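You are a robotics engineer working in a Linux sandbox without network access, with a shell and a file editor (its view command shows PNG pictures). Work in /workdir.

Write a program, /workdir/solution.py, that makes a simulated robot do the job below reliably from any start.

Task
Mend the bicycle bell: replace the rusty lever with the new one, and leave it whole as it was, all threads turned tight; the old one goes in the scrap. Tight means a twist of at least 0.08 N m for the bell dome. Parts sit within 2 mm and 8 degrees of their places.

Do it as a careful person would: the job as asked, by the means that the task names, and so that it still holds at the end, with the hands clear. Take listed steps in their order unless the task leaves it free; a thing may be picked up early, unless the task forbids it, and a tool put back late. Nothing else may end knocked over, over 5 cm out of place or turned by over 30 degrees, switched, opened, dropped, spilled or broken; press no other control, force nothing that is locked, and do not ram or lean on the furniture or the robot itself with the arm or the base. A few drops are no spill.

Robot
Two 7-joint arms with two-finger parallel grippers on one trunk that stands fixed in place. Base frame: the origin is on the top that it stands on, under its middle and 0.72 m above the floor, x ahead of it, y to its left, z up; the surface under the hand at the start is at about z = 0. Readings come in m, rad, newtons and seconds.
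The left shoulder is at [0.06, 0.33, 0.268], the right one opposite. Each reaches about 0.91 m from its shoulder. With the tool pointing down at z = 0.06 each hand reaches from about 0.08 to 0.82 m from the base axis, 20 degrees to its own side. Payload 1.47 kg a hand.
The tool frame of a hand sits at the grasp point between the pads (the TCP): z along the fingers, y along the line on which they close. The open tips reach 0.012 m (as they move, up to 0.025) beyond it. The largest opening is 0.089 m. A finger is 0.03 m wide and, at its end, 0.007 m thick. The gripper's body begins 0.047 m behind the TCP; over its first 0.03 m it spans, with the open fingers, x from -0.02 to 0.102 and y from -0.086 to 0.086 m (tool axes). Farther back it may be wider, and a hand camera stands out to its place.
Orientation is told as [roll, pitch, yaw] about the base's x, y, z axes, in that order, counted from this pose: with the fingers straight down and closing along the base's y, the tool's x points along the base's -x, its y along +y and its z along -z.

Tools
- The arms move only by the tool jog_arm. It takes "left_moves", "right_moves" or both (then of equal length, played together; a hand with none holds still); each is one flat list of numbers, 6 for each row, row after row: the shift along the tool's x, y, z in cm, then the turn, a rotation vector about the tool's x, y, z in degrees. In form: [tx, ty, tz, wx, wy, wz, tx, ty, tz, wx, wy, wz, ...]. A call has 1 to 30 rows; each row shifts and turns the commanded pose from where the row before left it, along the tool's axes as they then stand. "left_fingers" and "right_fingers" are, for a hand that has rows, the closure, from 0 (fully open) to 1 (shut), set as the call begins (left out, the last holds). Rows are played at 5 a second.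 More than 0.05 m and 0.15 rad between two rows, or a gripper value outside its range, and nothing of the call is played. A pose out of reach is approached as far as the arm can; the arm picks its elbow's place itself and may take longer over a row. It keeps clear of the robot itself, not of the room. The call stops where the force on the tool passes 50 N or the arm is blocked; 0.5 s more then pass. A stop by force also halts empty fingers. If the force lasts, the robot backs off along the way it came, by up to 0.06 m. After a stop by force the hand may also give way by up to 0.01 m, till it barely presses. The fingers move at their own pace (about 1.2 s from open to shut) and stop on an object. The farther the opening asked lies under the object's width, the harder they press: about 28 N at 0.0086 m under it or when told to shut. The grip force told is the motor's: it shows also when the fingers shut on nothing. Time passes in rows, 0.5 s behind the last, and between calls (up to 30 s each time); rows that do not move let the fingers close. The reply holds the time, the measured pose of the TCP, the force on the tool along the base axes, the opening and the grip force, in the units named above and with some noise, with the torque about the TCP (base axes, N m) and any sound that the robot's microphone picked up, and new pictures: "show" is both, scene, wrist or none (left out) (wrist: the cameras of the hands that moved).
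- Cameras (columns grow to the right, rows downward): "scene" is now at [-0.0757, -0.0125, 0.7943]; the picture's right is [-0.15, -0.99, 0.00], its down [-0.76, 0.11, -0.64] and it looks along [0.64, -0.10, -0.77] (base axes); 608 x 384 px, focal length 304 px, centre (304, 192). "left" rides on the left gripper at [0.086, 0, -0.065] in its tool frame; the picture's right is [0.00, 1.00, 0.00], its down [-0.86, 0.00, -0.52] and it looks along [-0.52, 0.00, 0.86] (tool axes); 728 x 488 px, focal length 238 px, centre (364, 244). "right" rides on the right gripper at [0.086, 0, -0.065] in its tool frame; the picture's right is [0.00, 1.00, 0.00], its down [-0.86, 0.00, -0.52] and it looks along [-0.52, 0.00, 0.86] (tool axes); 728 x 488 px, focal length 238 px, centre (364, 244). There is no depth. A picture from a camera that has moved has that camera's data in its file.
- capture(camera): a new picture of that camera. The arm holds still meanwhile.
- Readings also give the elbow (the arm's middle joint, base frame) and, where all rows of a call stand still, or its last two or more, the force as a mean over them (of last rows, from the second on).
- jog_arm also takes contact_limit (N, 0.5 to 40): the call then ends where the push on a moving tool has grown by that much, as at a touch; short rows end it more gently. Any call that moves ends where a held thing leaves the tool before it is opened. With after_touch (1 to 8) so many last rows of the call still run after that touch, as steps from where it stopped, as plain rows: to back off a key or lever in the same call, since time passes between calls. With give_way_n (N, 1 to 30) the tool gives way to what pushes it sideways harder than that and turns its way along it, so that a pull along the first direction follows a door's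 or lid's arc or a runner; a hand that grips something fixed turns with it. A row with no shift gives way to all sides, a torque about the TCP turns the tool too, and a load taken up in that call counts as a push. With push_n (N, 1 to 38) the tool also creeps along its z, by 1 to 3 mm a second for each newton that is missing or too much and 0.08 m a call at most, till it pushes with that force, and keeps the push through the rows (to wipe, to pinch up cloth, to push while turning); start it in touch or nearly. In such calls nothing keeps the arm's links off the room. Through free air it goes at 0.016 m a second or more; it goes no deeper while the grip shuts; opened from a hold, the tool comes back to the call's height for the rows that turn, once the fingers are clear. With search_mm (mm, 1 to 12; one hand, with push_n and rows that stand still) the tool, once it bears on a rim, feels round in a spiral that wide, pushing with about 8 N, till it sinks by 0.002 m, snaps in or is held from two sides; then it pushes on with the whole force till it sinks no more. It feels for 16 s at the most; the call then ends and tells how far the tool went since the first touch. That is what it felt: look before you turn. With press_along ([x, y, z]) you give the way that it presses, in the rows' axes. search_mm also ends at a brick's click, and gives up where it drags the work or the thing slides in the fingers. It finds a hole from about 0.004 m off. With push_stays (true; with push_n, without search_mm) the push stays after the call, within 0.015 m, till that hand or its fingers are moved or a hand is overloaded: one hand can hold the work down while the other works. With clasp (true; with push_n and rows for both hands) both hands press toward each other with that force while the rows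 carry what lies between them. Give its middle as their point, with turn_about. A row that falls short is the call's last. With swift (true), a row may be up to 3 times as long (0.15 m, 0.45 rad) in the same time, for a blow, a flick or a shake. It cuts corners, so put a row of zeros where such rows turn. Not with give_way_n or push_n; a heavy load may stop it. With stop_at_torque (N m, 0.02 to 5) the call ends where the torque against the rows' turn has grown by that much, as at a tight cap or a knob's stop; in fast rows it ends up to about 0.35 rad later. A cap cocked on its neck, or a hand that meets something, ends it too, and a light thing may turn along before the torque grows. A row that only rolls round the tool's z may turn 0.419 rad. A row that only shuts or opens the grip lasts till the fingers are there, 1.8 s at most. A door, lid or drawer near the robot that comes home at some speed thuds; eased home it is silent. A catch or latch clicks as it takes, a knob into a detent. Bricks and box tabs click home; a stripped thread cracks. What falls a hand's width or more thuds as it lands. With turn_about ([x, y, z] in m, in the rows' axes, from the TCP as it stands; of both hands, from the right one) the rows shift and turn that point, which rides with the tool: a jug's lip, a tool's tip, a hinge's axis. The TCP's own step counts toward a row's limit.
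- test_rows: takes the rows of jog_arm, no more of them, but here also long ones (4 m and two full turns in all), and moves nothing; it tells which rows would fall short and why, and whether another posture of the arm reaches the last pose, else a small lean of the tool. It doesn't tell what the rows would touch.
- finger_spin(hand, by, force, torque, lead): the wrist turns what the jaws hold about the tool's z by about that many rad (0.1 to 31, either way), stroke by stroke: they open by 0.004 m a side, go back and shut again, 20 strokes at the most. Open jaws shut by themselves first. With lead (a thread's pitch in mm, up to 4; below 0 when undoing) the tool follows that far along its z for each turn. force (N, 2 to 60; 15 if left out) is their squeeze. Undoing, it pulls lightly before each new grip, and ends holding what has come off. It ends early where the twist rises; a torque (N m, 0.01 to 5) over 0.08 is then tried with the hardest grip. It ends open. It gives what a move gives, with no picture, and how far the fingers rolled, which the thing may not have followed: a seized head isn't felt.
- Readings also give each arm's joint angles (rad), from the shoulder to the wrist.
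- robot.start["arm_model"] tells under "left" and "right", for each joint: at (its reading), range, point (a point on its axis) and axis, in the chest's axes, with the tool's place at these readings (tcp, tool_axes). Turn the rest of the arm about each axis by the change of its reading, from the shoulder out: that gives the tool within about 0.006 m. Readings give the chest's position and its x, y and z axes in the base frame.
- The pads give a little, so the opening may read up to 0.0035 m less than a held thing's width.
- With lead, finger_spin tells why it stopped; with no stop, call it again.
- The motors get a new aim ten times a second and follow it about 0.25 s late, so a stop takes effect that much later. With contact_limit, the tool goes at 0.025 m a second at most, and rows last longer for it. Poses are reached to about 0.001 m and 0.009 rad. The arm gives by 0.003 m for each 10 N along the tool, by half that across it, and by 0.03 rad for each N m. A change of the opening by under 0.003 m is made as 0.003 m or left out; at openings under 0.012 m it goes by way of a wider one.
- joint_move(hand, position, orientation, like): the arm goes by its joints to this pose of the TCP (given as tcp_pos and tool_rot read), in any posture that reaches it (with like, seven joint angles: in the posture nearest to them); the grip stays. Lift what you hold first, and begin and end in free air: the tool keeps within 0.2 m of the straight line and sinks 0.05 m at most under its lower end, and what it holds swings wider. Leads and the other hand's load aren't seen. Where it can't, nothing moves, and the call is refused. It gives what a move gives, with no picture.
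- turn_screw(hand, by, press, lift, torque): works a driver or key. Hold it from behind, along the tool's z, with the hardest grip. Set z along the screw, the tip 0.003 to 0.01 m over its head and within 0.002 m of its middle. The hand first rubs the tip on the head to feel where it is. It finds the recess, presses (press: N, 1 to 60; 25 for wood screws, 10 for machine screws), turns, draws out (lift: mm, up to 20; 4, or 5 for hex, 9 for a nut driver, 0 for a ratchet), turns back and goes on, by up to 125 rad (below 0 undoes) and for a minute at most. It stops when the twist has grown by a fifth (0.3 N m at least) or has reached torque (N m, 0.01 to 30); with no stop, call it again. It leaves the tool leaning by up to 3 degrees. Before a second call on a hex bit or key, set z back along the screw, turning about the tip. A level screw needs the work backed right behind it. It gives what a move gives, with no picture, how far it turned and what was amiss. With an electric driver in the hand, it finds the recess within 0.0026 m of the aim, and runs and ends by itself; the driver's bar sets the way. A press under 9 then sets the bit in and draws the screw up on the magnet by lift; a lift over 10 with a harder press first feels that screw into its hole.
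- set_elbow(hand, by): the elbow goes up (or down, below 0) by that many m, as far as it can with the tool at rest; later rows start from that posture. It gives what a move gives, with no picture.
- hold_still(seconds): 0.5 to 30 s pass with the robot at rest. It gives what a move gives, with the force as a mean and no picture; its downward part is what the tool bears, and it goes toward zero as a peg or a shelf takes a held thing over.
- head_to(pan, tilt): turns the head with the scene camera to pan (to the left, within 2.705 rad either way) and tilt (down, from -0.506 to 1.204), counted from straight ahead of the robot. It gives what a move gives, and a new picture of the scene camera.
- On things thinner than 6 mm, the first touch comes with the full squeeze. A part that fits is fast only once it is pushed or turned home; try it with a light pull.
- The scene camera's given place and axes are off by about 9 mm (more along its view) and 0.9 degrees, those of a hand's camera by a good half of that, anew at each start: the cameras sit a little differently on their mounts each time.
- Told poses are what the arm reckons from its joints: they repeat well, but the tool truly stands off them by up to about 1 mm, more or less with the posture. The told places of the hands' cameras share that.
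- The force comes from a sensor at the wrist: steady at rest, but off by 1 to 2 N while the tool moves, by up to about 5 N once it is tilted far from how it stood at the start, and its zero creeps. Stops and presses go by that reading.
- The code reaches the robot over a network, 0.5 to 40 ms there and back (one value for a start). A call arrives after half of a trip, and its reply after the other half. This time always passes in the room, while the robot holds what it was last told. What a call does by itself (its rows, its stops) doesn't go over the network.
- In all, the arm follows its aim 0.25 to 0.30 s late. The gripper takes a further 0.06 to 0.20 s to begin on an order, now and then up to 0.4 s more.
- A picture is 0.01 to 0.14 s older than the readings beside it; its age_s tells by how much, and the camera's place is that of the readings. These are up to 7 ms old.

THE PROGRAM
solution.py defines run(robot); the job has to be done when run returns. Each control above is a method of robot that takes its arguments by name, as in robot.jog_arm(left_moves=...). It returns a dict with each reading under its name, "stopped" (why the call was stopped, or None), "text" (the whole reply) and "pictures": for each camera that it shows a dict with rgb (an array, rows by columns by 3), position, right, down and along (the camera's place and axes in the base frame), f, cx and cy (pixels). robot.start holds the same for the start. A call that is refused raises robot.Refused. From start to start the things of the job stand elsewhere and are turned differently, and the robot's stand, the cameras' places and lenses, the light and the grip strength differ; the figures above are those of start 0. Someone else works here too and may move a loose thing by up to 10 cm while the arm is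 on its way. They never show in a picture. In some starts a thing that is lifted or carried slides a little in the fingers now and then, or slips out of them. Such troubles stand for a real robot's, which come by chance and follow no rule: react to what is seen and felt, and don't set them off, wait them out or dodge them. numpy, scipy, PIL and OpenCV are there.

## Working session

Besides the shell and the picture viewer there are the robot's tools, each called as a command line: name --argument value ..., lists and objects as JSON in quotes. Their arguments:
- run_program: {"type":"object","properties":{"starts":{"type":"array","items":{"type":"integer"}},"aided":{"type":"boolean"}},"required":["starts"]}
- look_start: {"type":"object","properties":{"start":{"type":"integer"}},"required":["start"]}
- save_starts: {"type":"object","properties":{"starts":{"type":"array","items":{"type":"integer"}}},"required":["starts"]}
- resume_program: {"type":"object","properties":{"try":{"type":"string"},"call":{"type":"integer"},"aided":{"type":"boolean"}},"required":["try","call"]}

Start 0 reads:
time: 0.0
left_tcp_pos: [0.3802, 0.095, 0.3818]
left_tool_rot: [0.0, 0.0, 0.0]
left_ft_force: [0.0, 0.0, 0.0]
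left_ft_torque: [0.0, 0.0, 0.0]
left_grip_width: 0.0887
left_gripper_force: 0.1
left_joint angles: [0.66, -0.26, -0.023, 1.869, -0.005, 1.531, -2.503]
left_elbow: [0.0419, 0.3461, 0.565]
right_tcp_pos: [0.3794, -0.2655, 0.3233]
right_tool_rot: [0.002, -0.002, -0.002]
right_ft_force: [0.0, 0.0, 0.0]
right_ft_torque: [0.0, 0.0, 0.0]
right_grip_width: 0.0887
right_gripper_force: 0.0
right_joint angles: [1.262, -0.787, -0.717, 2.224, -0.485, 1.564, -2.429]
right_elbow: [0.0382, -0.512, 0.503]
chest position: [-0.0001, 0.0001, 0.2682]
chest axes: [[1.0, -0.0004, 0.0], [0.0004, 1.0, 0.0], [0.0, 0.0, 1.0]]
head pan, tilt: [-0.148, 0.873]
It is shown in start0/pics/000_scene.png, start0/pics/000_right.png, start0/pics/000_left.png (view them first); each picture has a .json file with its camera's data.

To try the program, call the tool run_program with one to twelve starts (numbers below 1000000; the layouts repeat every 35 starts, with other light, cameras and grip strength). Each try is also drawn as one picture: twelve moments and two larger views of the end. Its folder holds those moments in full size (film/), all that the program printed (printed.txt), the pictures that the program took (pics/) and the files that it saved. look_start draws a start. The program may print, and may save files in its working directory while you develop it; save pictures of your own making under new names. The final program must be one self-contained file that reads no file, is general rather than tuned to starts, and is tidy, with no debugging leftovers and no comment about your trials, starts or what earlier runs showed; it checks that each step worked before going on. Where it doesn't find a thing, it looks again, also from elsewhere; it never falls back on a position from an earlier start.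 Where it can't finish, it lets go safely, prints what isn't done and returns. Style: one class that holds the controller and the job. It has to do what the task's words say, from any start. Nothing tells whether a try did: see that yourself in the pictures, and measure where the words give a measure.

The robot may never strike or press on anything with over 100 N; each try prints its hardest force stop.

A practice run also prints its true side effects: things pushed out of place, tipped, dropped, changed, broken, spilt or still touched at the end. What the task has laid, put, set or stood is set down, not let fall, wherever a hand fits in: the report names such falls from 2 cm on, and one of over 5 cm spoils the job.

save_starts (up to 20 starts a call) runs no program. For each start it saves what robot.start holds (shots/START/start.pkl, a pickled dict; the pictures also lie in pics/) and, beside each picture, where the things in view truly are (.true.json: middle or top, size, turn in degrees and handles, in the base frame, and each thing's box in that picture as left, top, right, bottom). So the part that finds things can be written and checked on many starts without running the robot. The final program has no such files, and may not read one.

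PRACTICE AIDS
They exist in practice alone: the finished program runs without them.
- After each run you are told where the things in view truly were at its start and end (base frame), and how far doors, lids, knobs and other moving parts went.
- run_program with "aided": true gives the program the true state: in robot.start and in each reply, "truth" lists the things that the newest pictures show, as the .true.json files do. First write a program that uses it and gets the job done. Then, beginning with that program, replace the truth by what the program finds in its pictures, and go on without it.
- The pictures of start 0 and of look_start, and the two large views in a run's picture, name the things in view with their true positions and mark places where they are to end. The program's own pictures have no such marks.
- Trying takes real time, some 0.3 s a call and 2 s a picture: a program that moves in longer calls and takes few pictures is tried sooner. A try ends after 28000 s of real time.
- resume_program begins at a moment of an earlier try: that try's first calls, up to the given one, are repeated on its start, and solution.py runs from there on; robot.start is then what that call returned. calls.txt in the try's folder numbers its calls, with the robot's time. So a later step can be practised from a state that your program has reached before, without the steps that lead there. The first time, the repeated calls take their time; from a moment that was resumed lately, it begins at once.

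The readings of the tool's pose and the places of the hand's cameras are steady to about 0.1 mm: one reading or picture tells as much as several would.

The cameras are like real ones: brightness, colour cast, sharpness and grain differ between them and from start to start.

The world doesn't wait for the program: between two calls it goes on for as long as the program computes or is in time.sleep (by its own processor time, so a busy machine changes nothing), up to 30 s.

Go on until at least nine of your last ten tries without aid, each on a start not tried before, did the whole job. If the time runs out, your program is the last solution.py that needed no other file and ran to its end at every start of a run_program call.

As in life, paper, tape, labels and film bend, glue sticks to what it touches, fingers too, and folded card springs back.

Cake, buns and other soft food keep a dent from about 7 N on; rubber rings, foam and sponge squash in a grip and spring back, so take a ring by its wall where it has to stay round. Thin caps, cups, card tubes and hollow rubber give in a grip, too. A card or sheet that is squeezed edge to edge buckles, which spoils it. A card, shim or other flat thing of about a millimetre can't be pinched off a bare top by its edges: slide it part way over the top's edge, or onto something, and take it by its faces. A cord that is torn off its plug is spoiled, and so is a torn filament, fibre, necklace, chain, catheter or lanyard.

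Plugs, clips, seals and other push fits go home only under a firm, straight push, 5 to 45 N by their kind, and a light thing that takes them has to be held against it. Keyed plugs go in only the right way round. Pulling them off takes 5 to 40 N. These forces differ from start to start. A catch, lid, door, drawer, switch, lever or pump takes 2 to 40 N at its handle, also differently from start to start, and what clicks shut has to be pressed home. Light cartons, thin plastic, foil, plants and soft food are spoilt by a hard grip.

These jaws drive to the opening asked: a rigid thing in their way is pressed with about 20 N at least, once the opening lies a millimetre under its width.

```bash
cd /workdir; ls -laR . | head -50; cat start0/pics/*.json; nproc; free -g; python3 -c "import numpy, scipy, cv2; print(numpy.__version__, scipy.__version__, cv2.__version__)"; pip list 2>/dev/null
```

```text
.:
total 16
drwxr-xr-x  4 agent agent 4096 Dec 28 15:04 .
drwxr-xr-x 22 root  root  4096 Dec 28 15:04 ..
drwxr-xr-x  2 agent agent 4096 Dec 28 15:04 pics
drwxr-xr-x  3 agent agent 4096 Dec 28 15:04 start0

./pics:
total 8
drwxr-xr-x 2 agent agent 4096 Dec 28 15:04 .
drwxr-xr-x 4 agent agent 4096 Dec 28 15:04 ..

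./start0:
total 12
drwxr-xr-x 3 agent agent 4096 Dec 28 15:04 .
drwxr-xr-x 4 agent agent 4096 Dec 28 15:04 ..
drwxr-xr-x 2 agent agent 4096 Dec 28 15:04 pics

./start0/pics:
total 1360
drwxr-xr-x 2 agent agent   4096 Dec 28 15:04 .
drwxr-xr-x 3 agent agent   4096 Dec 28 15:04 ..
-rw-r--r-- 1 agent agent    197 Jan  1  1970 000_left.json
-rw-r--r-- 1 agent agent 525335 Jan  1  1970 000_left.png
-rw-r--r-- 1 agent agent    191 Jan  1  1970 000_right.json
-rw-r--r-- 1 agent agent 499650 Jan  1  1970 000_right.png
-rw-r--r-- 1 agent agent    199 Jan  1  1970 000_scene.json
-rw-r--r-- 1 agent agent 342359 Jan  1  1970 000_scene.png
{"position": [0.2932, 0.0949, 0.4471], "right": [0.0003, 1.0, -0.0004], "down": [0.8558, -0.0001, 0.5174], "along": [0.5174, -0.0005, -0.8558], "f": 237.5, "cx": 364.0, "cy": 244.0, "age_s": 0.097}{"position": [0.2938, -0.2655, 0.3878], "right": [0.0017, 1.0, 0.0011], "down": [0.855, -0.002, 0.5187], "along": [0.5187, -0.0, -0.855], "f": 237.5, "cx": 364.0, "cy": 244.0, "age_s": 0.112}{"position": [-0.0757, -0.0125, 0.7943], "right": [-0.1477, -0.989, 0.0], "down": [-0.7577, 0.1132, -0.6427], "along": [0.6356, -0.095, -0.7661], "f": 304.4, "cx": 304.0, "cy": 192.0, "age_s": 0.113}2
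               total        used        free      shared  buff/cache   available
Mem:               3           0           3           0           0           3
Swap:              0           0           0
2.3.5 1.16.1 4.12.0
```

View /workdir/start0/pics/000_scene.png

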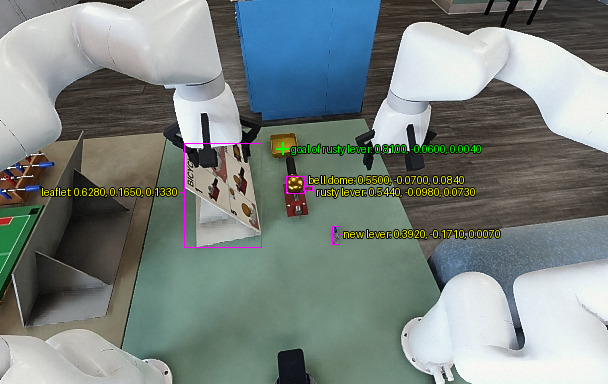

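View /workdir/start0/pics/000_right.png

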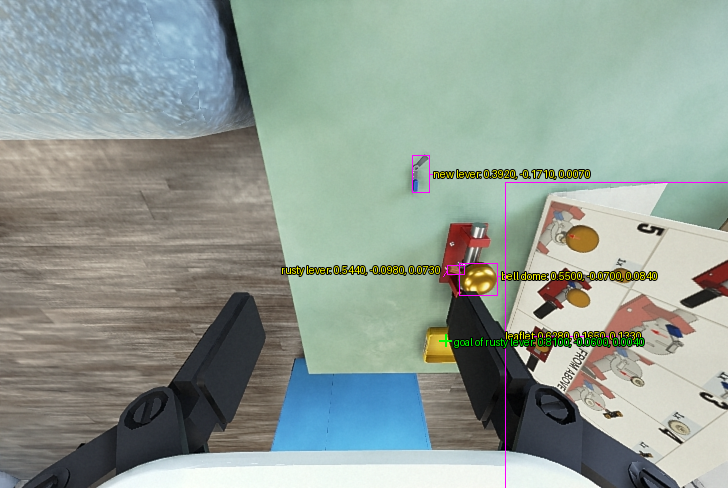

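View /workdir/start0/pics/000_left.png

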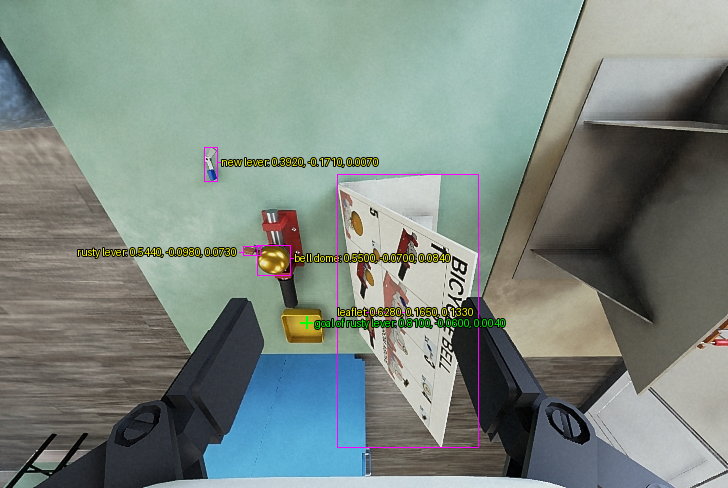

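save_starts --starts '[0,1,2,3,4,5,6,7,8,9,10,11,12,13,14,15,16,17,18,19]'

```text
shots/0: start.pkl, pics/000_scene.true.json, pics/000_right.true.json, pics/000_left.true.json
shots/1: start.pkl, pics/000_scene.true.json, pics/000_right.true.json, pics/000_left.true.json
shots/2: start.pkl, pics/000_scene.true.json, pics/000_right.true.json, pics/000_left.true.json
shots/3: start.pkl, pics/000_scene.true.json, pics/000_right.true.json, pics/000_left.true.json
shots/4: start.pkl, pics/000_scene.true.json, pics/000_right.true.json, pics/000_left.true.json
shots/5: start.pkl, pics/000_scene.true.json, pics/000_right.true.json, pics/000_left.true.json
shots/6: start.pkl, pics/000_scene.true.json, pics/000_right.true.json, pics/000_left.true.json
shots/7: start.pkl, pics/000_scene.true.json, pics/000_right.true.json, pics/000_left.true.json
shots/8: start.pkl, pics/000_scene.true.json, pics/000_right.true.json, pics/000_left.true.json
shots/9: start.pkl, pics/000_scene.true.json, pics/000_right.true.json, pics/000_left.true.json
shots/10: start.pkl, pics/000_scene.true.json, pics/000_right.true.json, pics/000_left.true.json
shots/11: start.pkl, pics/000_scene.true.json, pics/000_right.true.json, pics/000_left.true.json
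shots/12: start.pkl, pics/000_scene.true.json, pics/000_right.true.json, pics/000_left.true.json
shots/13: start.pkl, pics/000_scene.true.json, pics/000_right.true.json, pics/000_left.true.json
shots/14: start.pkl, pics/000_scene.true.json, pics/000_right.true.json, pics/000_left.true.json
shots/15: start.pkl, pics/000_scene.true.json, pics/000_right.true.json, pics/000_left.true.json
shots/16: start.pkl, pics/000_scene.true.json, pics/000_right.true.json, pics/000_left.true.json
shots/17: start.pkl, pics/000_scene.true.json, pics/000_right.true.json, pics/000_left.true.json
shots/18: start.pkl, pics/000_scene.true.json, pics/000_right.true.json, pics/000_left.true.json
shots/19: start.pkl, pics/000_scene.true.json, pics/000_right.true.json, pics/000_left.true.json
```

```bash
cd /workdir; ls; ls shots shots/0 shots/0/* pics | head -80
```

```text
pics
shots
start0
shots/0/start.pkl

pics:

shots:
0
1
10
11
12
13
14
15
16
17
18
19
2
3
4
5
6
7
8
9

shots/0:
pics
start.pkl

shots/0/pics:
000_left.json
000_left.png
000_left.true.json
000_right.json
000_right.png
000_right.true.json
000_scene.json
000_scene.png
000_scene.true.json
```

```bash
cd /workdir; cat shots/0/pics/*.true.json; echo; python3 -c "
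import pickle
d=pickle.load(open('shots/0/start.pkl','rb'))
for k,v in d.items():
    if k!='pictures': print(k, ':', v)
for k,v in d['pictures'].items(): print(k,{a:(b if a!='rgb' else b.shape) for a,b in v.items()})
"
```

```text
{"time_s": 0.0, "things": [{"name": "new lever", "centre": [0.392, -0.171, 0.007], "size": [0.038, 0.049, 0.014], "yaw": 112.0, "tilt": 0, "foot_top_z": [0.0, 0.014], "box": [204, 147, 217, 181]}, {"name": "bell dome", "centre": [0.55, -0.07, 0.084], "size": [0.058, 0.058, 0.026], "yaw": 0.0, "tilt": 0, "foot_top_z": [0.071, 0.097], "box": [257, 245, 290, 275]}, {"name": "rusty lever", "centre": [0.544, -0.098, 0.073], "size": [0.038, 0.049, 0.014], "yaw": 0.0, "tilt": 0, "foot_top_z": [0.066, 0.08], "box": [243, 246, 260, 255]}, {"name": "bikebell scrap", "top": [0.81, -0.06, 0.004], "size": [0.104, 0.094], "yaw": 0.0}, {"name": "leaflet", "centre": [0.628, 0.165, 0.133], "size": [0.42, 0.193, 0.265], "yaw": 5.0, "tilt": 0, "foot_top_z": [0.0, 0.265], "box": [337, 174, 478, 447]}]}{"time_s": 0.0, "things": [{"name": "new lever", "centre": [0.392, -0.171, 0.007], "size": [0.038, 0.049, 0.014], "yaw": 112.0, "tilt": 0, "foot_top_z": [0.0, 0.014], "box": [412, 155, 429, 192]}, {"name": "bell dome", "centre": [0.55, -0.07, 0.084], "size": [0.058, 0.058, 0.026], "yaw": 0.0, "tilt": 0, "foot_top_z": [0.071, 0.097], "box": [459, 263, 497, 295]}, {"name": "rusty lever", "centre": [0.544, -0.098, 0.073], "size": [0.038, 0.049, 0.014], "yaw": 0.0, "tilt": 0, "foot_top_z": [0.066, 0.08], "box": [447, 265, 464, 274]}, {"name": "bikebell scrap", "top": [0.81, -0.06, 0.004], "size": [0.104, 0.094], "yaw": 0.0}, {"name": "leaflet", "centre": [0.628, 0.165, 0.133], "size": [0.42, 0.193, 0.265], "yaw": 5.0, "tilt": 0, "foot_top_z": [0.0, 0.265], "box": [505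, 182, 728, 488]}]}{"time_s": 0.0, "things": [{"name": "new lever", "centre": [0.392, -0.171, 0.007], "size": [0.038, 0.049, 0.014], "yaw": 112.0, "tilt": 0, "foot_top_z": [0.0, 0.014], "box": [332, 226, 339, 244]}, {"name": "bell dome", "centre": [0.55, -0.07, 0.084], "size": [0.058, 0.058, 0.026], "yaw": 0.0, "tilt": 0, "foot_top_z": [0.071, 0.097], "box": [286, 176, 304, 193]}, {"name": "rusty lever", "centre": [0.544, -0.098, 0.073], "size": [0.038, 0.049, 0.014], "yaw": 0.0, "tilt": 0, "foot_top_z": [0.066, 0.08], "box": [303, 186, 312, 190]}, {"name": "bikebell scrap", "top": [0.81, -0.06, 0.004], "size": [0.104, 0.094], "yaw": 0.0}, {"name": "leaflet", "centre": [0.628, 0.165, 0.133], "size": [0.42, 0.193, 0.265], "yaw": 5.0, "tilt": 0, "foot_top_z": [0.0, 0.265], "box": [184, 143, 261, 247]}]}
stopped : None
text : time: 0.0
left_tcp_pos: [0.3802, 0.095, 0.3818]
left_tool_rot: [0.0, 0.0, 0.0]
left_ft_force: [0.0, 0.0, 0.0]
left_ft_torque: [0.0, 0.0, 0.0]
left_grip_width: 0.0887
left_gripper_force: 0.1
left_joint angles: [0.66, -0.26, -0.023, 1.869, -0.005, 1.531, -2.503]
left_elbow: [0.0419, 0.3461, 0.565]
right_tcp_pos: [0.3794, -0.2655, 0.3233]
right_tool_rot: [0.002, -0.002, -0.002]
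right_ft_force: [0.0, 0.0, 0.0]
right_ft_torque: [0.0, 0.0, 0.0]
right_grip_width: 0.0887
right_gripper_force: 0.0
right_joint angles: [1.262, -0.787, -0.717, 2.224, -0.485, 1.564, -2.429]
right_elbow: [0.0382, -0.512, 0.503]
chest position: [-0.0001, 0.0001, 0.2682]
chest axes: [[1.0, -0.0004, 0.0], [0.0004, 1.0, 0.0], [0.0, 0.0, 1.0]]
head pan, tilt: [-0.148, 0.873]
time : 0.0
left_tcp_pos : [0.3802, 0.095, 0.3818]
left_tool_rot : [0.0, 0.0, 0.0]
left_ft_force : [0.0, 0.0, 0.0]
left_ft_torque : [0.0, 0.0, 0.0]
left_grip_width : 0.0887
left_gripper_force : 0.1
left_joint angles : [0.66, -0.26, -0.023, 1.869, -0.005, 1.531, -2.503]
left_elbow : [0.0419, 0.3461, 0.565]
right_tcp_pos : [0.3794, -0.2655, 0.3233]
right_tool_rot : [0.002, -0.002, -0.002]
right_ft_force : [0.0, 0.0, 0.0]
right_ft_torque : [0.0, 0.0, 0.0]
right_grip_width : 0.0887
right_gripper_force : 0.0
right_joint angles : [1.262, -0.787, -0.717, 2.224, -0.485, 1.564, -2.429]
right_elbow : [0.0382, -0.512, 0.503]
chest position : [-0.0001, 0.0001, 0.2682]
chest axes : [[1.0, -0.0004, 0.0], [0.0004, 1.0, 0.0], [0.0, 0.0, 1.0]]
head pan, tilt : [-0.148, 0.873]
arm_model : {'left': {'at': [0.66008, -0.25953, -0.02286, 1.87012, -0.00559, 1.53065, -2.50298], 'range': [[-3.05433, 3.05433], [-2.02458, 2.05949], [-3.05433, 3.05433], [-0.05236, 3.15905], [-3.05433, 3.05433], [-1.65806, 3.10669], [-3.05433, 3.05433]], 'point': [[0.06, 0.33, 0.0], [0.06, 0.33, 0.0], [0.0006, 0.3761, 0.2832], [0.0414, 0.346, 0.2967], [0.319, 0.1406, 0.3605], [0.319, 0.1406, 0.3605], [0.3801, 0.0952, 0.2635]], 'axis': [[0.0, 0.0, -1.0], [0.6132, 0.7899, 0.0], [0.2027, -0.1574, -0.9665], [0.5956, 0.8032, -0.0059], [-0.8025, 0.5954, 0.0398], [0.5958, 0.8031, -0.0002], [-0.0001, 0.0003, 1.0]], 'slides': [False, False, False, False, False,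 False, False], 'tcp': [0.3801, 0.0952, 0.1137], 'tool_axes': [[-1.0, -0.0004, -0.0001], [-0.0004, 1.0, -0.0003], [0.0001, -0.0003, -1.0]]}, 'right': {'at': [1.26117, -0.78679, -0.71785, 2.22268, -0.48433, 1.56434, -2.42985], 'range': [[-3.05433, 3.05433], [-2.02458, 2.05949], [-3.05433, 3.05433], [-0.05236, 3.15905], [-3.05433, 3.05433], [-1.65806, 3.10669], [-3.05433, 3.05433]], 'point': [[0.06, -0.33, 0.0], [0.06, -0.33, 0.0], [-0.0032, -0.5276, 0.2069], [0.0382, -0.5115, 0.2349], [0.3215, -0.3152, 0.302], [0.3215, -0.3152, 0.302], [0.3792, -0.2655, 0.2052]], 'axis': [[0.0, 0.0, 1.0], [-0.9524, 0.3047, 0.0], [-0.2158, -0.6745, 0.7061], [-0.5759, 0.6719, 0.4658], [0.7578, 0.6525, -0.0044], [-0.6525, 0.7578, 0.0002], [0.0014, 0.0015, -1.0]], 'slides': [False, False, False, False, False, False, False], 'tcp': [0.3794, -0.2653, 0.0554], 'tool_axes': [[-1.0, 0.0008, -0.0014], [0.0008, 1.0, 0.0015], [0.0014, 0.0015, -1.0]]}}
scene {'position': array([-0.0757, -0.0125,  0.7943]), 'right': array([-0.1477, -0.989 ,  0.    ]), 'down': array([-0.7577,  0.1132, -0.6427]), 'along': array([ 0.6356, -0.095 , -0.7661]), 'f': 304.4, 'cx': 304.0, 'cy': 192.0, 'age_s': 0.113, 'rgb': (384, 608, 3)}
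right {'position': array([ 0.2938, -0.2655,  0.3878]), 'right': array([0.0017, 1.    , 0.0011]), 'down': array([ 0.855 , -0.002 ,  0.5187]), 'along': array([ 0.5187, -0.    , -0.855 ]), 'f': 237.5, 'cx': 364.0, 'cy': 244.0, 'age_s': 0.112, 'rgb': (488, 728, 3)}
left {'position': array([0.2932, 0.0949, 0.4471]), 'right': array([ 3.e-04,  1.e+00, -4.e-04]), 'down': array([ 8.558e-01, -1.000e-04,  5.174e-01]), 'along': array([ 5.174e-01, -5.000e-04, -8.558e-01]), 'f': 237.5, 'cx': 364.0, 'cy': 244.0, 'age_s': 0.097, 'rgb': (488, 728, 3)}
```

save_starts --starts '[20,21,22,23,24,25,26,27,28,29,30,31,32,33,34]'

```text
shots/20: start.pkl, pics/000_scene.true.json, pics/000_right.true.json, pics/000_left.true.json
shots/21: start.pkl, pics/000_scene.true.json, pics/000_right.true.json, pics/000_left.true.json
shots/22: start.pkl, pics/000_scene.true.json, pics/000_right.true.json, pics/000_left.true.json
shots/23: start.pkl, pics/000_scene.true.json, pics/000_right.true.json, pics/000_left.true.json
shots/24: start.pkl, pics/000_scene.true.json, pics/000_right.true.json, pics/000_left.true.json
shots/25: start.pkl, pics/000_scene.true.json, pics/000_right.true.json, pics/000_left.true.json
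shots/26: start.pkl, pics/000_scene.true.json, pics/000_right.true.json, pics/000_left.true.json
shots/27: start.pkl, pics/000_scene.true.json, pics/000_right.true.json, pics/000_left.true.json
shots/28: start.pkl, pics/000_scene.true.json, pics/000_right.true.json, pics/000_left.true.json
shots/29: start.pkl, pics/000_scene.true.json, pics/000_right.true.json, pics/000_left.true.json
shots/30: start.pkl, pics/000_scene.true.json, pics/000_right.true.json, pics/000_left.true.json
shots/31: start.pkl, pics/000_scene.true.json, pics/000_right.true.json, pics/000_left.true.json
shots/32: start.pkl, pics/000_scene.true.json, pics/000_right.true.json, pics/000_left.true.json
shots/33: start.pkl, pics/000_scene.true.json, pics/000_right.true.json, pics/000_left.true.json
shots/34: start.pkl, pics/000_scene.true.json, pics/000_right.true.json, pics/000_left.true.json
```

```bash
cd /workdir; mkdir -p dev view; cat > dev/layouts.py <<'E'
import json,pickle,numpy as np,cv2
for s in range(35):
    T={}
    for c in ('scene','left','right'):
        for t in json.load(open(f'shots/{s}/pics/000_{c}.true.json'))['things']: T[t['name']]=t
    d=pickle.load(open(f'shots/{s}/start.pkl','rb'))
    print(s,'L',d['left_tcp_pos'],'R',d['right_tcp_pos'],d['head pan, tilt'],d['chest position'], d['pictures']['left']['f'],d['pictures']['right']['f'],d['pictures']['scene']['f'])
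    for n,t in T.items(): print('    ',n,t.get('centre',t.get('top')),t['size'],t['yaw'],t.get('tilt'))
ims=[cv2.imread(f'shots/{s}/pics/000_scene.png') for s in range(35)]
for s,i in enumerate(ims): cv2.putText(i,str(s),(5,25),0,0.8,(0,0,255),2)
ims.append(ims[0]*0)
for k in range(4):
    a=ims[9*k:9*k+9]
    cv2.imwrite(f'view/scenes{k}.png',np.vstack([np.hstack(a[3*i:3*i+3]) for i in range(3)]))
E
python3 dev/layouts.py
```

```text
0 L [0.3802, 0.095, 0.3818] R [0.3794, -0.2655, 0.3233] [-0.148, 0.873] [-0.0001, 0.0001, 0.2682] 237.5 237.5 304.4
     new lever [0.392, -0.171, 0.007] [0.038, 0.049, 0.014] 112.0 0
     bell dome [0.55, -0.07, 0.084] [0.058, 0.058, 0.026] 0.0 0
     rusty lever [0.544, -0.098, 0.073] [0.038, 0.049, 0.014] 0.0 0
     bikebell scrap [0.81, -0.06, 0.004] [0.104, 0.094] 0.0 None
     leaflet [0.628, 0.165, 0.133] [0.42, 0.193, 0.265] 5.0 0
1 L [0.3864, -0.064, 0.3419] R [0.388, -0.51, 0.3101] [-0.654, 1.033] [0.0001, 0.0, 0.2683] 237.5 237.5 291.8
     new lever [0.214, -0.209, 0.007] [0.038, 0.049, 0.014] -155.0 0
     bell dome [0.28, -0.3, 0.084] [0.058, 0.058, 0.026] -90.0 0
     rusty lever [0.252, -0.294, 0.073] [0.038, 0.049, 0.014] -90.0 0
     bikebell scrap [0.29, -0.56, 0.004] [0.104, 0.094] -90.0 None
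     scrap [0.29, -0.56, 0.012] [0.11, 0.1, 0.024] -90.0 0
     leaflet [0.56, -0.322, 0.133] [0.42, 0.193, 0.265] -75.0 0
2 L [0.3258, 0.443, 0.3852] R [0.4627, 0.0069, 0.3478] [0.215, 0.867] [-0.0, -0.0001, 0.2681] 237.5 237.5 301.6
     new lever [0.538, 0.091, 0.007] [0.038, 0.049, 0.014] -49.0 0
     bell dome [0.509, 0.269, 0.084] [0.058, 0.058, 0.026] 45.0 0
     rusty lever [0.525, 0.245, 0.073] [0.038, 0.049, 0.014] 45.0 0
     bikebell scrap [0.686, 0.46, 0.004] [0.104, 0.094] 45.0 None
     leaflet [0.365, 0.476, 0.133] [0.42, 0.193, 0.265] 58.0 0
3 L [0.463, -0.0015, 0.2867] R [0.1863, -0.71, 0.3819] [-0.55, 1.009] [0.0001, -0.0001, 0.2679] 237.5 237.5 303.0
     new lever [0.344, -0.133, 0.007] [0.038, 0.049, 0.014] -54.0 0
     bell dome [0.28, -0.3, 0.084] [0.058, 0.058, 0.026] -90.0 0
     rusty lever [0.252, -0.294, 0.073] [0.038, 0.049, 0.014] -90.0 0
     bikebell scrap [0.29, -0.56, 0.004] [0.104, 0.094] -90.0 None
     leaflet [0.573, -0.303, 0.133] [0.42, 0.193, 0.265] -82.0 0
     scrap [0.29, -0.56, 0.012] [0.11, 0.1, 0.024] -90.0 0
4 L [0.3841, -0.0767, 0.3161] R [0.4078, -0.5173, 0.3716] [-0.963, 1.126] [0.0, -0.0001, 0.2681] 237.5 237.5 294.2
     new lever [0.282, -0.171, 0.007] [0.038, 0.049, 0.014] -70.0 0
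     bell dome [0.28, -0.3, 0.084] [0.058, 0.058, 0.026] -90.0 0
     rusty lever [0.252, -0.294, 0.073] [0.038, 0.049, 0.014] -90.0 0
     bikebell scrap [0.29, -0.56, 0.004] [0.104, 0.094] -90.0 None
     leaflet [0.515, -0.215, 0.133] [0.42, 0.193, 0.265] -92.0 0
     scrap [0.29, -0.56, 0.012] [0.11, 0.1, 0.024] -90.0 0
5 L [0.3819, 0.0883, 0.3667] R [0.3987, -0.2349, 0.2863] [-0.066, 0.829] [0.0001, -0.0001, 0.268] 237.5 237.5 253.5
     new lever [0.559, -0.186, 0.007] [0.038, 0.049, 0.014] 148.0 0
     bell dome [0.55, -0.07, 0.084] [0.058, 0.058, 0.026] 0.0 0
     rusty lever [0.544, -0.098, 0.073] [0.038, 0.049, 0.014] 0.0 0
     bikebell scrap [0.81, -0.06, 0.004] [0.104, 0.094] 0.0 None
     leaflet [0.626, 0.211, 0.133] [0.42, 0.193, 0.265] -14.0 0
6 L [0.4033, 0.4976, 0.2986] R [0.5498, -0.3299, 0.2987] [0.705, 0.948] [0.0001, -0.0001, 0.268] 237.5 237.5 228.1
     new lever [0.632, 0.147, 0.007] [0.038, 0.049, 0.014] -18.0 0
     bell dome [0.509, 0.269, 0.084] [0.058, 0.058, 0.026] 45.0 0
     rusty lever [0.525, 0.245, 0.073] [0.038, 0.049, 0.014] 45.0 0
     bikebell scrap [0.686, 0.46, 0.004] [0.104, 0.094] 45.0 None
     leaflet [0.368, 0.444, 0.133] [0.42, 0.193, 0.265] 55.0 0
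     scrap [0.686, 0.46, 0.012] [0.11, 0.1, 0.024] 45.0 0
7 L [0.3823, 0.0849, 0.3326] R [0.3397, -0.1953, 0.3799] [-0.222, 0.84] [0.0, 0.0002, 0.2679] 237.5 237.5 238.7
     new lever [0.587, -0.165, 0.007] [0.038, 0.049, 0.014] 2.0 0
     bell dome [0.55, -0.07, 0.084] [0.058, 0.058, 0.026] 0.0 0
     rusty lever [0.544, -0.098, 0.073] [0.038, 0.049, 0.014] 0.0 0
     bikebell scrap [0.81, -0.06, 0.004] [0.104, 0.094] 0.0 None
     leaflet [0.644, 0.253, 0.133] [0.42, 0.193, 0.265] 8.0 0
8 L [0.4625, -0.0019, 0.3233] R [0.3947, -0.5373, 0.3804] [-0.81, 0.871] [0.0, -0.0001, 0.2681] 237.5 237.5 292.8
     new lever [0.185, -0.336, 0.007] [0.038, 0.049, 0.014] 172.0 0
     bell dome [0.28, -0.3, 0.084] [0.058, 0.058, 0.026] -90.0 0
     rusty lever [0.252, -0.294, 0.073] [0.038, 0.049, 0.014] -90.0 0
     bikebell scrap [0.29, -0.56, 0.004] [0.104, 0.094] -90.0 None
     leaflet [0.529, -0.359, 0.133] [0.42, 0.193, 0.265] -88.0 0
     scrap [0.29, -0.56, 0.012] [0.11, 0.1, 0.024] -90.0 0
9 L [0.4614, -0.0337, 0.2554] R [0.4, -0.4297, 0.2874] [-0.663, 1.019] [0.0002, 0.0, 0.2678] 237.5 237.5 294.0
     new lever [0.156, -0.311, 0.007] [0.038, 0.049, 0.014] -177.0 0
     bell dome [0.28, -0.3, 0.084] [0.058, 0.058, 0.026] -90.0 0
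     rusty lever [0.252, -0.294, 0.073] [0.038, 0.049, 0.014] -90.0 0
     bikebell scrap [0.29, -0.56, 0.004] [0.104, 0.094] -90.0 None
     leaflet [0.475, -0.264, 0.133] [0.42, 0.193, 0.265] -95.0 0
     scrap [0.29, -0.56, 0.012] [0.11, 0.1, 0.024] -90.0 0
10 L [0.3827, 0.0821, 0.348] R [0.4203, -0.2805, 0.3694] [0.201, 0.726] [-0.0001, -0.0003, 0.268] 237.5 237.5 231.3
     new lever [0.522, 0.028, 0.007] [0.038, 0.049, 0.014] -62.0 0
     bell dome [0.55, -0.07, 0.084] [0.058, 0.058, 0.026] 0.0 0
     rusty lever [0.544, -0.098, 0.073] [0.038, 0.049, 0.014] 0.0 0
     bikebell scrap [0.81, -0.06, 0.004] [0.104, 0.094] 0.0 None
     leaflet [0.638, 0.235, 0.133] [0.42, 0.193, 0.265] -7.0 0
11 L [0.5081, -0.0064, 0.3216] R [0.3546, -0.5292, 0.3605] [-0.929, 1.047] [0.0002, -0.0, 0.2681] 237.5 237.5 275.2
     new lever [0.165, -0.176, 0.007] [0.038, 0.049, 0.014] 25.0 0
     bell dome [0.28, -0.3, 0.084] [0.058, 0.058, 0.026] -90.0 0
     rusty lever [0.252, -0.294, 0.073] [0.038, 0.049, 0.014] -90.0 0
     bikebell scrap [0.29, -0.56, 0.004] [0.104, 0.094] -90.0 None
     scrap [0.29, -0.56, 0.012] [0.11, 0.1, 0.024] -90.0 0
     leaflet [0.548, -0.291, 0.133] [0.42, 0.193, 0.265] -91.0 0
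12 L [0.38, 0.0975, 0.3055] R [0.3842, -0.258, 0.3375] [0.054, 0.908] [0.0001, 0.0001, 0.2681] 237.5 237.5 271.4
     new lever [0.379, 0.0, 0.007] [0.038, 0.049, 0.014] 48.0 0
     bell dome [0.55, -0.07, 0.084] [0.058, 0.058, 0.026] 0.0 0
     rusty lever [0.544, -0.098, 0.073] [0.038, 0.049, 0.014] 0.0 0
     bikebell scrap [0.81, -0.06, 0.004] [0.104, 0.094] 0.0 None
     leaflet [0.64, 0.242, 0.133] [0.42, 0.193, 0.265] -4.0 0
13 L [0.4627, -0.0179, 0.324] R [0.4077, -0.4949, 0.2786] [-0.726, 0.993] [-0.0003, 0.0001, 0.2681] 237.5 237.5 229.9
     new lever [0.363, -0.376, 0.007] [0.038, 0.049, 0.014] 114.0 0
     bell dome [0.28, -0.3, 0.084] [0.058, 0.058, 0.026] -90.0 0
     rusty lever [0.252, -0.294, 0.073] [0.038, 0.049, 0.014] -90.0 0
     bikebell scrap [0.29, -0.56, 0.004] [0.104, 0.094] -90.0 None
     leaflet [0.6, -0.359, 0.133] [0.42, 0.193, 0.265] -85.0 0
     scrap [0.29, -0.56, 0.012] [0.11, 0.1, 0.024] -90.0 0
14 L [0.4551, -0.0844, 0.3036] R [0.4377, -0.4682, 0.2837] [-1.171, 1.197] [-0.0001, -0.0001, 0.268] 237.5 237.5 263.0
     new lever [0.11, -0.175, 0.007] [0.038, 0.049, 0.014] 134.0 0
     bell dome [0.28, -0.3, 0.084] [0.058, 0.058, 0.026] -90.0 0
     bikebell scrap [0.29, -0.56, 0.004] [0.104, 0.094] -90.0 None
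     leaflet [0.539, -0.274, 0.133] [0.42, 0.193, 0.265] -75.0 0
     scrap [0.29, -0.56, 0.012] [0.11, 0.1, 0.024] -90.0 0
15 L [0.3886, -0.0459, 0.3039] R [0.3873, -0.5088, 0.3565] [-0.628, 1.108] [0.0001, 0.0001, 0.2678] 237.5 237.5 272.7
     new lever [0.248, -0.213, 0.007] [0.038, 0.049, 0.014] -7.0 0
     bell dome [0.28, -0.3, 0.084] [0.058, 0.058, 0.026] -90.0 0
     rusty lever [0.252, -0.294, 0.073] [0.038, 0.049, 0.014] -90.0 0
     bikebell scrap [0.29, -0.56, 0.004] [0.104, 0.094] -90.0 None
     leaflet [0.583, -0.386, 0.133] [0.42, 0.193, 0.265] -103.0 0
     scrap [0.29, -0.56, 0.012] [0.11, 0.1, 0.024] -90.0 0
16 L [0.3736, 0.1175, 0.3066] R [0.3594, -0.1553, 0.3383] [-0.028, 0.918] [0.0, 0.0001, 0.268] 237.5 237.5 229.1
     new lever [0.299, 0.052, 0.007] [0.038, 0.049, 0.014] -108.0 0
     bell dome [0.55, -0.07, 0.084] [0.058, 0.058, 0.026] 0.0 0
     rusty lever [0.544, -0.098, 0.073] [0.038, 0.049, 0.014] 0.0 0
     bikebell scrap [0.81, -0.06, 0.004] [0.104, 0.094] 0.0 None
     leaflet [0.652, 0.216, 0.133] [0.42, 0.193, 0.265] -10.0 0
17 L [0.4395, 0.1447, 0.2839] R [0.4224, -0.2833, 0.3638] [-0.195, 0.819] [-0.0, -0.0, 0.2679] 237.5 237.5 295.0
     new lever [0.6, -0.18, 0.007] [0.038, 0.049, 0.014] 43.0 0
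     bell dome [0.55, -0.07, 0.084] [0.058, 0.058, 0.026] 0.0 0
     rusty lever [0.544, -0.098, 0.073] [0.038, 0.049, 0.014] 0.0 0
     bikebell scrap [0.81, -0.06, 0.004] [0.104, 0.094] 0.0 None
     leaflet [0.626, 0.248, 0.133] [0.42, 0.193, 0.265] -2.0 0
18 L [0.3856, 0.0719, 0.3758] R [0.3721, -0.2751, 0.3406] [-0.065, 0.806] [-0.0001, -0.0001, 0.2679] 237.5 237.5 251.1
     new lever [0.675, -0.181, 0.007] [0.038, 0.049, 0.014] -119.0 0
     bell dome [0.55, -0.07, 0.084] [0.058, 0.058, 0.026] 0.0 0
     rusty lever [0.544, -0.098, 0.073] [0.038, 0.049, 0.014] 0.0 0
     bikebell scrap [0.81, -0.06, 0.004] [0.104, 0.094] 0.0 None
     leaflet [0.674, 0.148, 0.133] [0.42, 0.193, 0.265] 3.0 0
19 L [0.3765, 0.1086, 0.3604] R [0.3959, -0.2394, 0.2777] [-0.077, 0.895] [0.0001, 0.0, 0.268] 237.5 237.5 285.4
     new lever [0.457, -0.208, 0.007] [0.038, 0.049, 0.014] -174.0 0
     bell dome [0.55, -0.07, 0.084] [0.058, 0.058, 0.026] 0.0 0
     rusty lever [0.544, -0.098, 0.073] [0.038, 0.049, 0.014] 0.0 0
     bikebell scrap [0.567, -0.191, 0.004] [0.104, 0.094] 118.0 None
     scrap [0.567, -0.191, 0.012] [0.11, 0.1, 0.024] 118.0 0
     leaflet [0.69, 0.13, 0.133] [0.42, 0.193, 0.265] -13.0 0
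20 L [0.3189, -0.0302, 0.3855] R [0.3651, -0.5264, 0.3854] [-0.899, 1.033] [0.0001, 0.0001, 0.2677] 237.5 237.5 280.2
     new lever [0.178, -0.225, 0.007] [0.038, 0.049, 0.014] 97.0 0
     bell dome [0.28, -0.3, 0.084] [0.058, 0.058, 0.026] -90.0 0
     rusty lever [0.252, -0.294, 0.073] [0.038, 0.049, 0.014] -90.0 0
     bikebell scrap [0.29, -0.56, 0.004] [0.104, 0.094] -90.0 None
     leaflet [0.537, -0.409, 0.133] [0.42, 0.193, 0.265] -96.0 0
     scrap [0.29, -0.56, 0.012] [0.11, 0.1, 0.024] -90.0 0
21 L [0.39, -0.0383, 0.2861] R [0.3809, -0.5151, 0.3089] [-1.07, 1.101] [0.0, -0.0, 0.268] 237.5 237.5 233.3
     new lever [0.263, -0.188, 0.007] [0.038, 0.049, 0.014] -55.0 0
     bell dome [0.28, -0.3, 0.084] [0.058, 0.058, 0.026] -90.0 0
     rusty lever [0.252, -0.294, 0.073] [0.038, 0.049, 0.014] -90.0 0
     bikebell scrap [0.29, -0.56, 0.004] [0.104, 0.094] -90.0 None
     leaflet [0.487, -0.327, 0.133] [0.42, 0.193, 0.265] -93.0 0
     scrap [0.29, -0.56, 0.012] [0.11, 0.1, 0.024] -90.0 0
22 L [0.3759, 0.1076, 0.3576] R [0.3377, -0.1981, 0.3439] [-0.286, 0.901] [0.0001, 0.0001, 0.268] 237.5 237.5 248.8
     new lever [0.443, -0.161, 0.007] [0.038, 0.049, 0.014] -71.0 0
     bell dome [0.55, -0.07, 0.084] [0.058, 0.058, 0.026] 0.0 0
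     rusty lever [0.544, -0.098, 0.073] [0.038, 0.049, 0.014] 0.0 0
     bikebell scrap [0.81, -0.06, 0.004] [0.104, 0.094] 0.0 None
     leaflet [0.641, 0.157, 0.133] [0.42, 0.193, 0.265] -2.0 0
23 L [0.3745, 0.1158, 0.3001] R [0.4059, -0.2222, 0.294] [-0.075, 0.878] [0.0001, 0.0, 0.2679] 237.5 237.5 239.8
     new lever [0.399, 0.014, 0.007] [0.038, 0.049, 0.014] 9.0 0
     bell dome [0.55, -0.07, 0.084] [0.058, 0.058, 0.026] 0.0 0
     rusty lever [0.544, -0.098, 0.073] [0.038, 0.049, 0.014] 0.0 0
     bikebell scrap [0.81, -0.06, 0.004] [0.104, 0.094] 0.0 None
     leaflet [0.585, 0.235, 0.133] [0.42, 0.193, 0.265] -13.0 0
24 L [0.4633, -0.011, 0.2948] R [0.385, -0.5004, 0.3533] [-0.602, 1.026] [0.0, -0.0001, 0.2681] 237.5 237.5 287.9
     new lever [0.21, -0.127, 0.007] [0.038, 0.049, 0.014] -32.0 0
     bell dome [0.28, -0.3, 0.084] [0.058, 0.058, 0.026] -90.0 0
     rusty lever [0.252, -0.294, 0.073] [0.038, 0.049, 0.014] -90.0 0
     bikebell scrap [0.29, -0.56, 0.004] [0.104, 0.094] -90.0 None
     leaflet [0.54, -0.296, 0.133] [0.42, 0.193, 0.265] -107.0 0
     scrap [0.29, -0.56, 0.012] [0.11, 0.1, 0.024] -90.0 0
25 L [0.3911, -0.0021, 0.38] R [0.3489, -0.5227, 0.3822] [-0.716, 0.866] [-0.0001, -0.0002, 0.2678] 237.5 237.5 273.2
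     new lever [0.256, -0.154, 0.007] [0.038, 0.049, 0.014] 54.0 0
     bell dome [0.28, -0.3, 0.084] [0.058, 0.058, 0.026] -90.0 0
     rusty lever [0.252, -0.294, 0.073] [0.038, 0.049, 0.014] -90.0 0
     bikebell scrap [0.29, -0.56, 0.004] [0.104, 0.094] -90.0 None
     scrap [0.29, -0.56, 0.012] [0.11, 0.1, 0.024] -90.0 0
     leaflet [0.531, -0.312, 0.133] [0.42, 0.193, 0.265] -111.0 0
26 L [0.3707, 0.1254, 0.3258] R [0.4072, -0.2198, 0.2796] [0.035, 0.88] [-0.0001, 0.0001, 0.2682] 237.5 237.5 266.7
     new lever [0.588, 0.032, 0.007] [0.038, 0.049, 0.014] 127.0 0
     bell dome [0.45, -0.07, 0.084] [0.058, 0.058, 0.026] 0.0 0
     rusty lever [0.444, -0.098, 0.073] [0.038, 0.049, 0.014] 0.0 0
     bikebell scrap [0.71, -0.06, 0.004] [0.104, 0.094] 0.0 None
     leaflet [0.574, 0.243, 0.133] [0.42, 0.193, 0.265] -9.0 0
     scrap [0.71, -0.06, 0.012] [0.11, 0.1, 0.024] 0.0 0
27 L [0.3566, 0.2953, 0.3793] R [0.5496, -0.3304, 0.3571] [0.237, 1.0] [-0.0002, 0.0001, 0.2681] 237.5 237.5 300.7
     new lever [0.551, -0.063, 0.007] [0.038, 0.049, 0.014] 119.0 0
     bell dome [0.438, 0.127, 0.084] [0.058, 0.058, 0.026] 45.0 0
     rusty lever [0.454, 0.104, 0.073] [0.038, 0.049, 0.014] 45.0 0
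     bikebell scrap [0.615, 0.318, 0.004] [0.104, 0.094] 45.0 None
     leaflet [0.212, 0.237, 0.133] [0.42, 0.193, 0.265] 43.0 0
28 L [0.382, 0.0839, 0.3718] R [0.3923, -0.2457, 0.3246] [-0.3, 0.658] [-0.0001, -0.0001, 0.268] 237.5 237.5 233.6
     new lever [0.528, 0.041, 0.007] [0.038, 0.049, 0.014] -2.0 0
     bell dome [0.55, -0.07, 0.084] [0.058, 0.058, 0.026] 0.0 0
     rusty lever [0.544, -0.098, 0.073] [0.038, 0.049, 0.014] 0.0 0
     bikebell scrap [0.81, -0.06, 0.004] [0.104, 0.094] 0.0 None
     leaflet [0.644, 0.225, 0.133] [0.42, 0.193, 0.265] 2.0 0
29 L [0.4617, -0.0284, 0.3198] R [0.356, -0.5005, 0.3287] [-0.876, 1.175] [-0.0002, -0.0, 0.268] 237.5 237.5 265.3
     new lever [0.155, -0.147, 0.007] [0.038, 0.049, 0.014] 87.0 0
     bell dome [0.28, -0.3, 0.084] [0.058, 0.058, 0.026] -90.0 0
     rusty lever [0.252, -0.294, 0.073] [0.038, 0.049, 0.014] -90.0 0
     bikebell scrap [0.29, -0.56, 0.004] [0.104, 0.094] -90.0 None
     scrap [0.29, -0.56, 0.012] [0.11, 0.1, 0.024] -90.0 0
     leaflet [0.559, -0.38, 0.133] [0.42, 0.193, 0.265] -105.0 0
30 L [0.3178, -0.0417, 0.3857] R [0.3762, -0.4894, 0.2975] [-0.578, 0.895] [-0.0001, 0.0001, 0.2681] 237.5 237.5 281.9
     new lever [0.367, -0.168, 0.007] [0.038, 0.049, 0.014] 162.0 0
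     bell dome [0.28, -0.3, 0.084] [0.058, 0.058, 0.026] -90.0 0
     rusty lever [0.252, -0.294, 0.073] [0.038, 0.049, 0.014] -90.0 0
     bikebell scrap [0.29, -0.56, 0.004] [0.104, 0.094] -90.0 None
     scrap [0.29, -0.56, 0.012] [0.11, 0.1, 0.024] -90.0 0
     leaflet [0.558, -0.267, 0.133] [0.42, 0.193, 0.265] -76.0 0
31 L [0.3667, 0.138, 0.3476] R [0.3502, -0.1757, 0.3365] [-0.054, 0.878] [-0.0, -0.0, 0.2681] 237.5 237.5 300.9
     new lever [0.404, -0.084, 0.007] [0.038, 0.049, 0.014] 21.0 0
     bell dome [0.55, -0.07, 0.084] [0.058, 0.058, 0.026] 0.0 0
     rusty lever [0.544, -0.098, 0.073] [0.038, 0.049, 0.014] 0.0 0
     bikebell scrap [0.81, -0.06, 0.004] [0.104, 0.094] 0.0 None
     leaflet [0.685, 0.211, 0.133] [0.42, 0.193, 0.265] -9.0 0
32 L [0.3869, 0.0601, 0.2936] R [0.3455, -0.1846, 0.3603] [-0.206, 0.815] [-0.0001, 0.0001, 0.2679] 237.5 237.5 288.4
     new lever [0.5, -0.234, 0.007] [0.038, 0.049, 0.014] 48.0 0
     bell dome [0.55, -0.07, 0.084] [0.058, 0.058, 0.026] 0.0 0
     rusty lever [0.544, -0.098, 0.073] [0.038, 0.049, 0.014] 0.0 0
     bikebell scrap [0.81, -0.06, 0.004] [0.104, 0.094] 0.0 None
     leaflet [0.67, 0.236, 0.133] [0.42, 0.193, 0.265] 13.0 0
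33 L [0.4622, -0.0265, 0.3107] R [0.3802, -0.5164, 0.3286] [-0.906, 1.051] [-0.0, 0.0001, 0.268] 237.5 237.5 250.1
     new lever [0.188, -0.251, 0.007] [0.038, 0.049, 0.014] -21.0 0
     bell dome [0.28, -0.3, 0.084] [0.058, 0.058, 0.026] -90.0 0
     rusty lever [0.252, -0.294, 0.073] [0.038, 0.049, 0.014] -90.0 0
     bikebell scrap [0.29, -0.56, 0.004] [0.104, 0.094] -90.0 None
     scrap [0.29, -0.56, 0.012] [0.11, 0.1, 0.024] -90.0 0
     leaflet [0.501, -0.275, 0.133] [0.42, 0.193, 0.265] -97.0 0
34 L [0.4626, -0.016, 0.3116] R [0.368, -0.5376, 0.3385] [-0.6, 1.066] [-0.0, -0.0, 0.268] 237.5 237.5 283.5
     new lever [0.155, -0.2, 0.007] [0.038, 0.049, 0.014] 6.0 0
     bell dome [0.28, -0.3, 0.084] [0.058, 0.058, 0.026] -90.0 0
     rusty lever [0.252, -0.294, 0.073] [0.038, 0.049, 0.014] -90.0 0
     bikebell scrap [0.29, -0.56, 0.004] [0.104, 0.094] -90.0 None
     leaflet [0.466, -0.206, 0.133] [0.42, 0.193, 0.265] -98.0 0
     scrap [0.29, -0.56, 0.012] [0.11, 0.1, 0.024] -90.0 0
```

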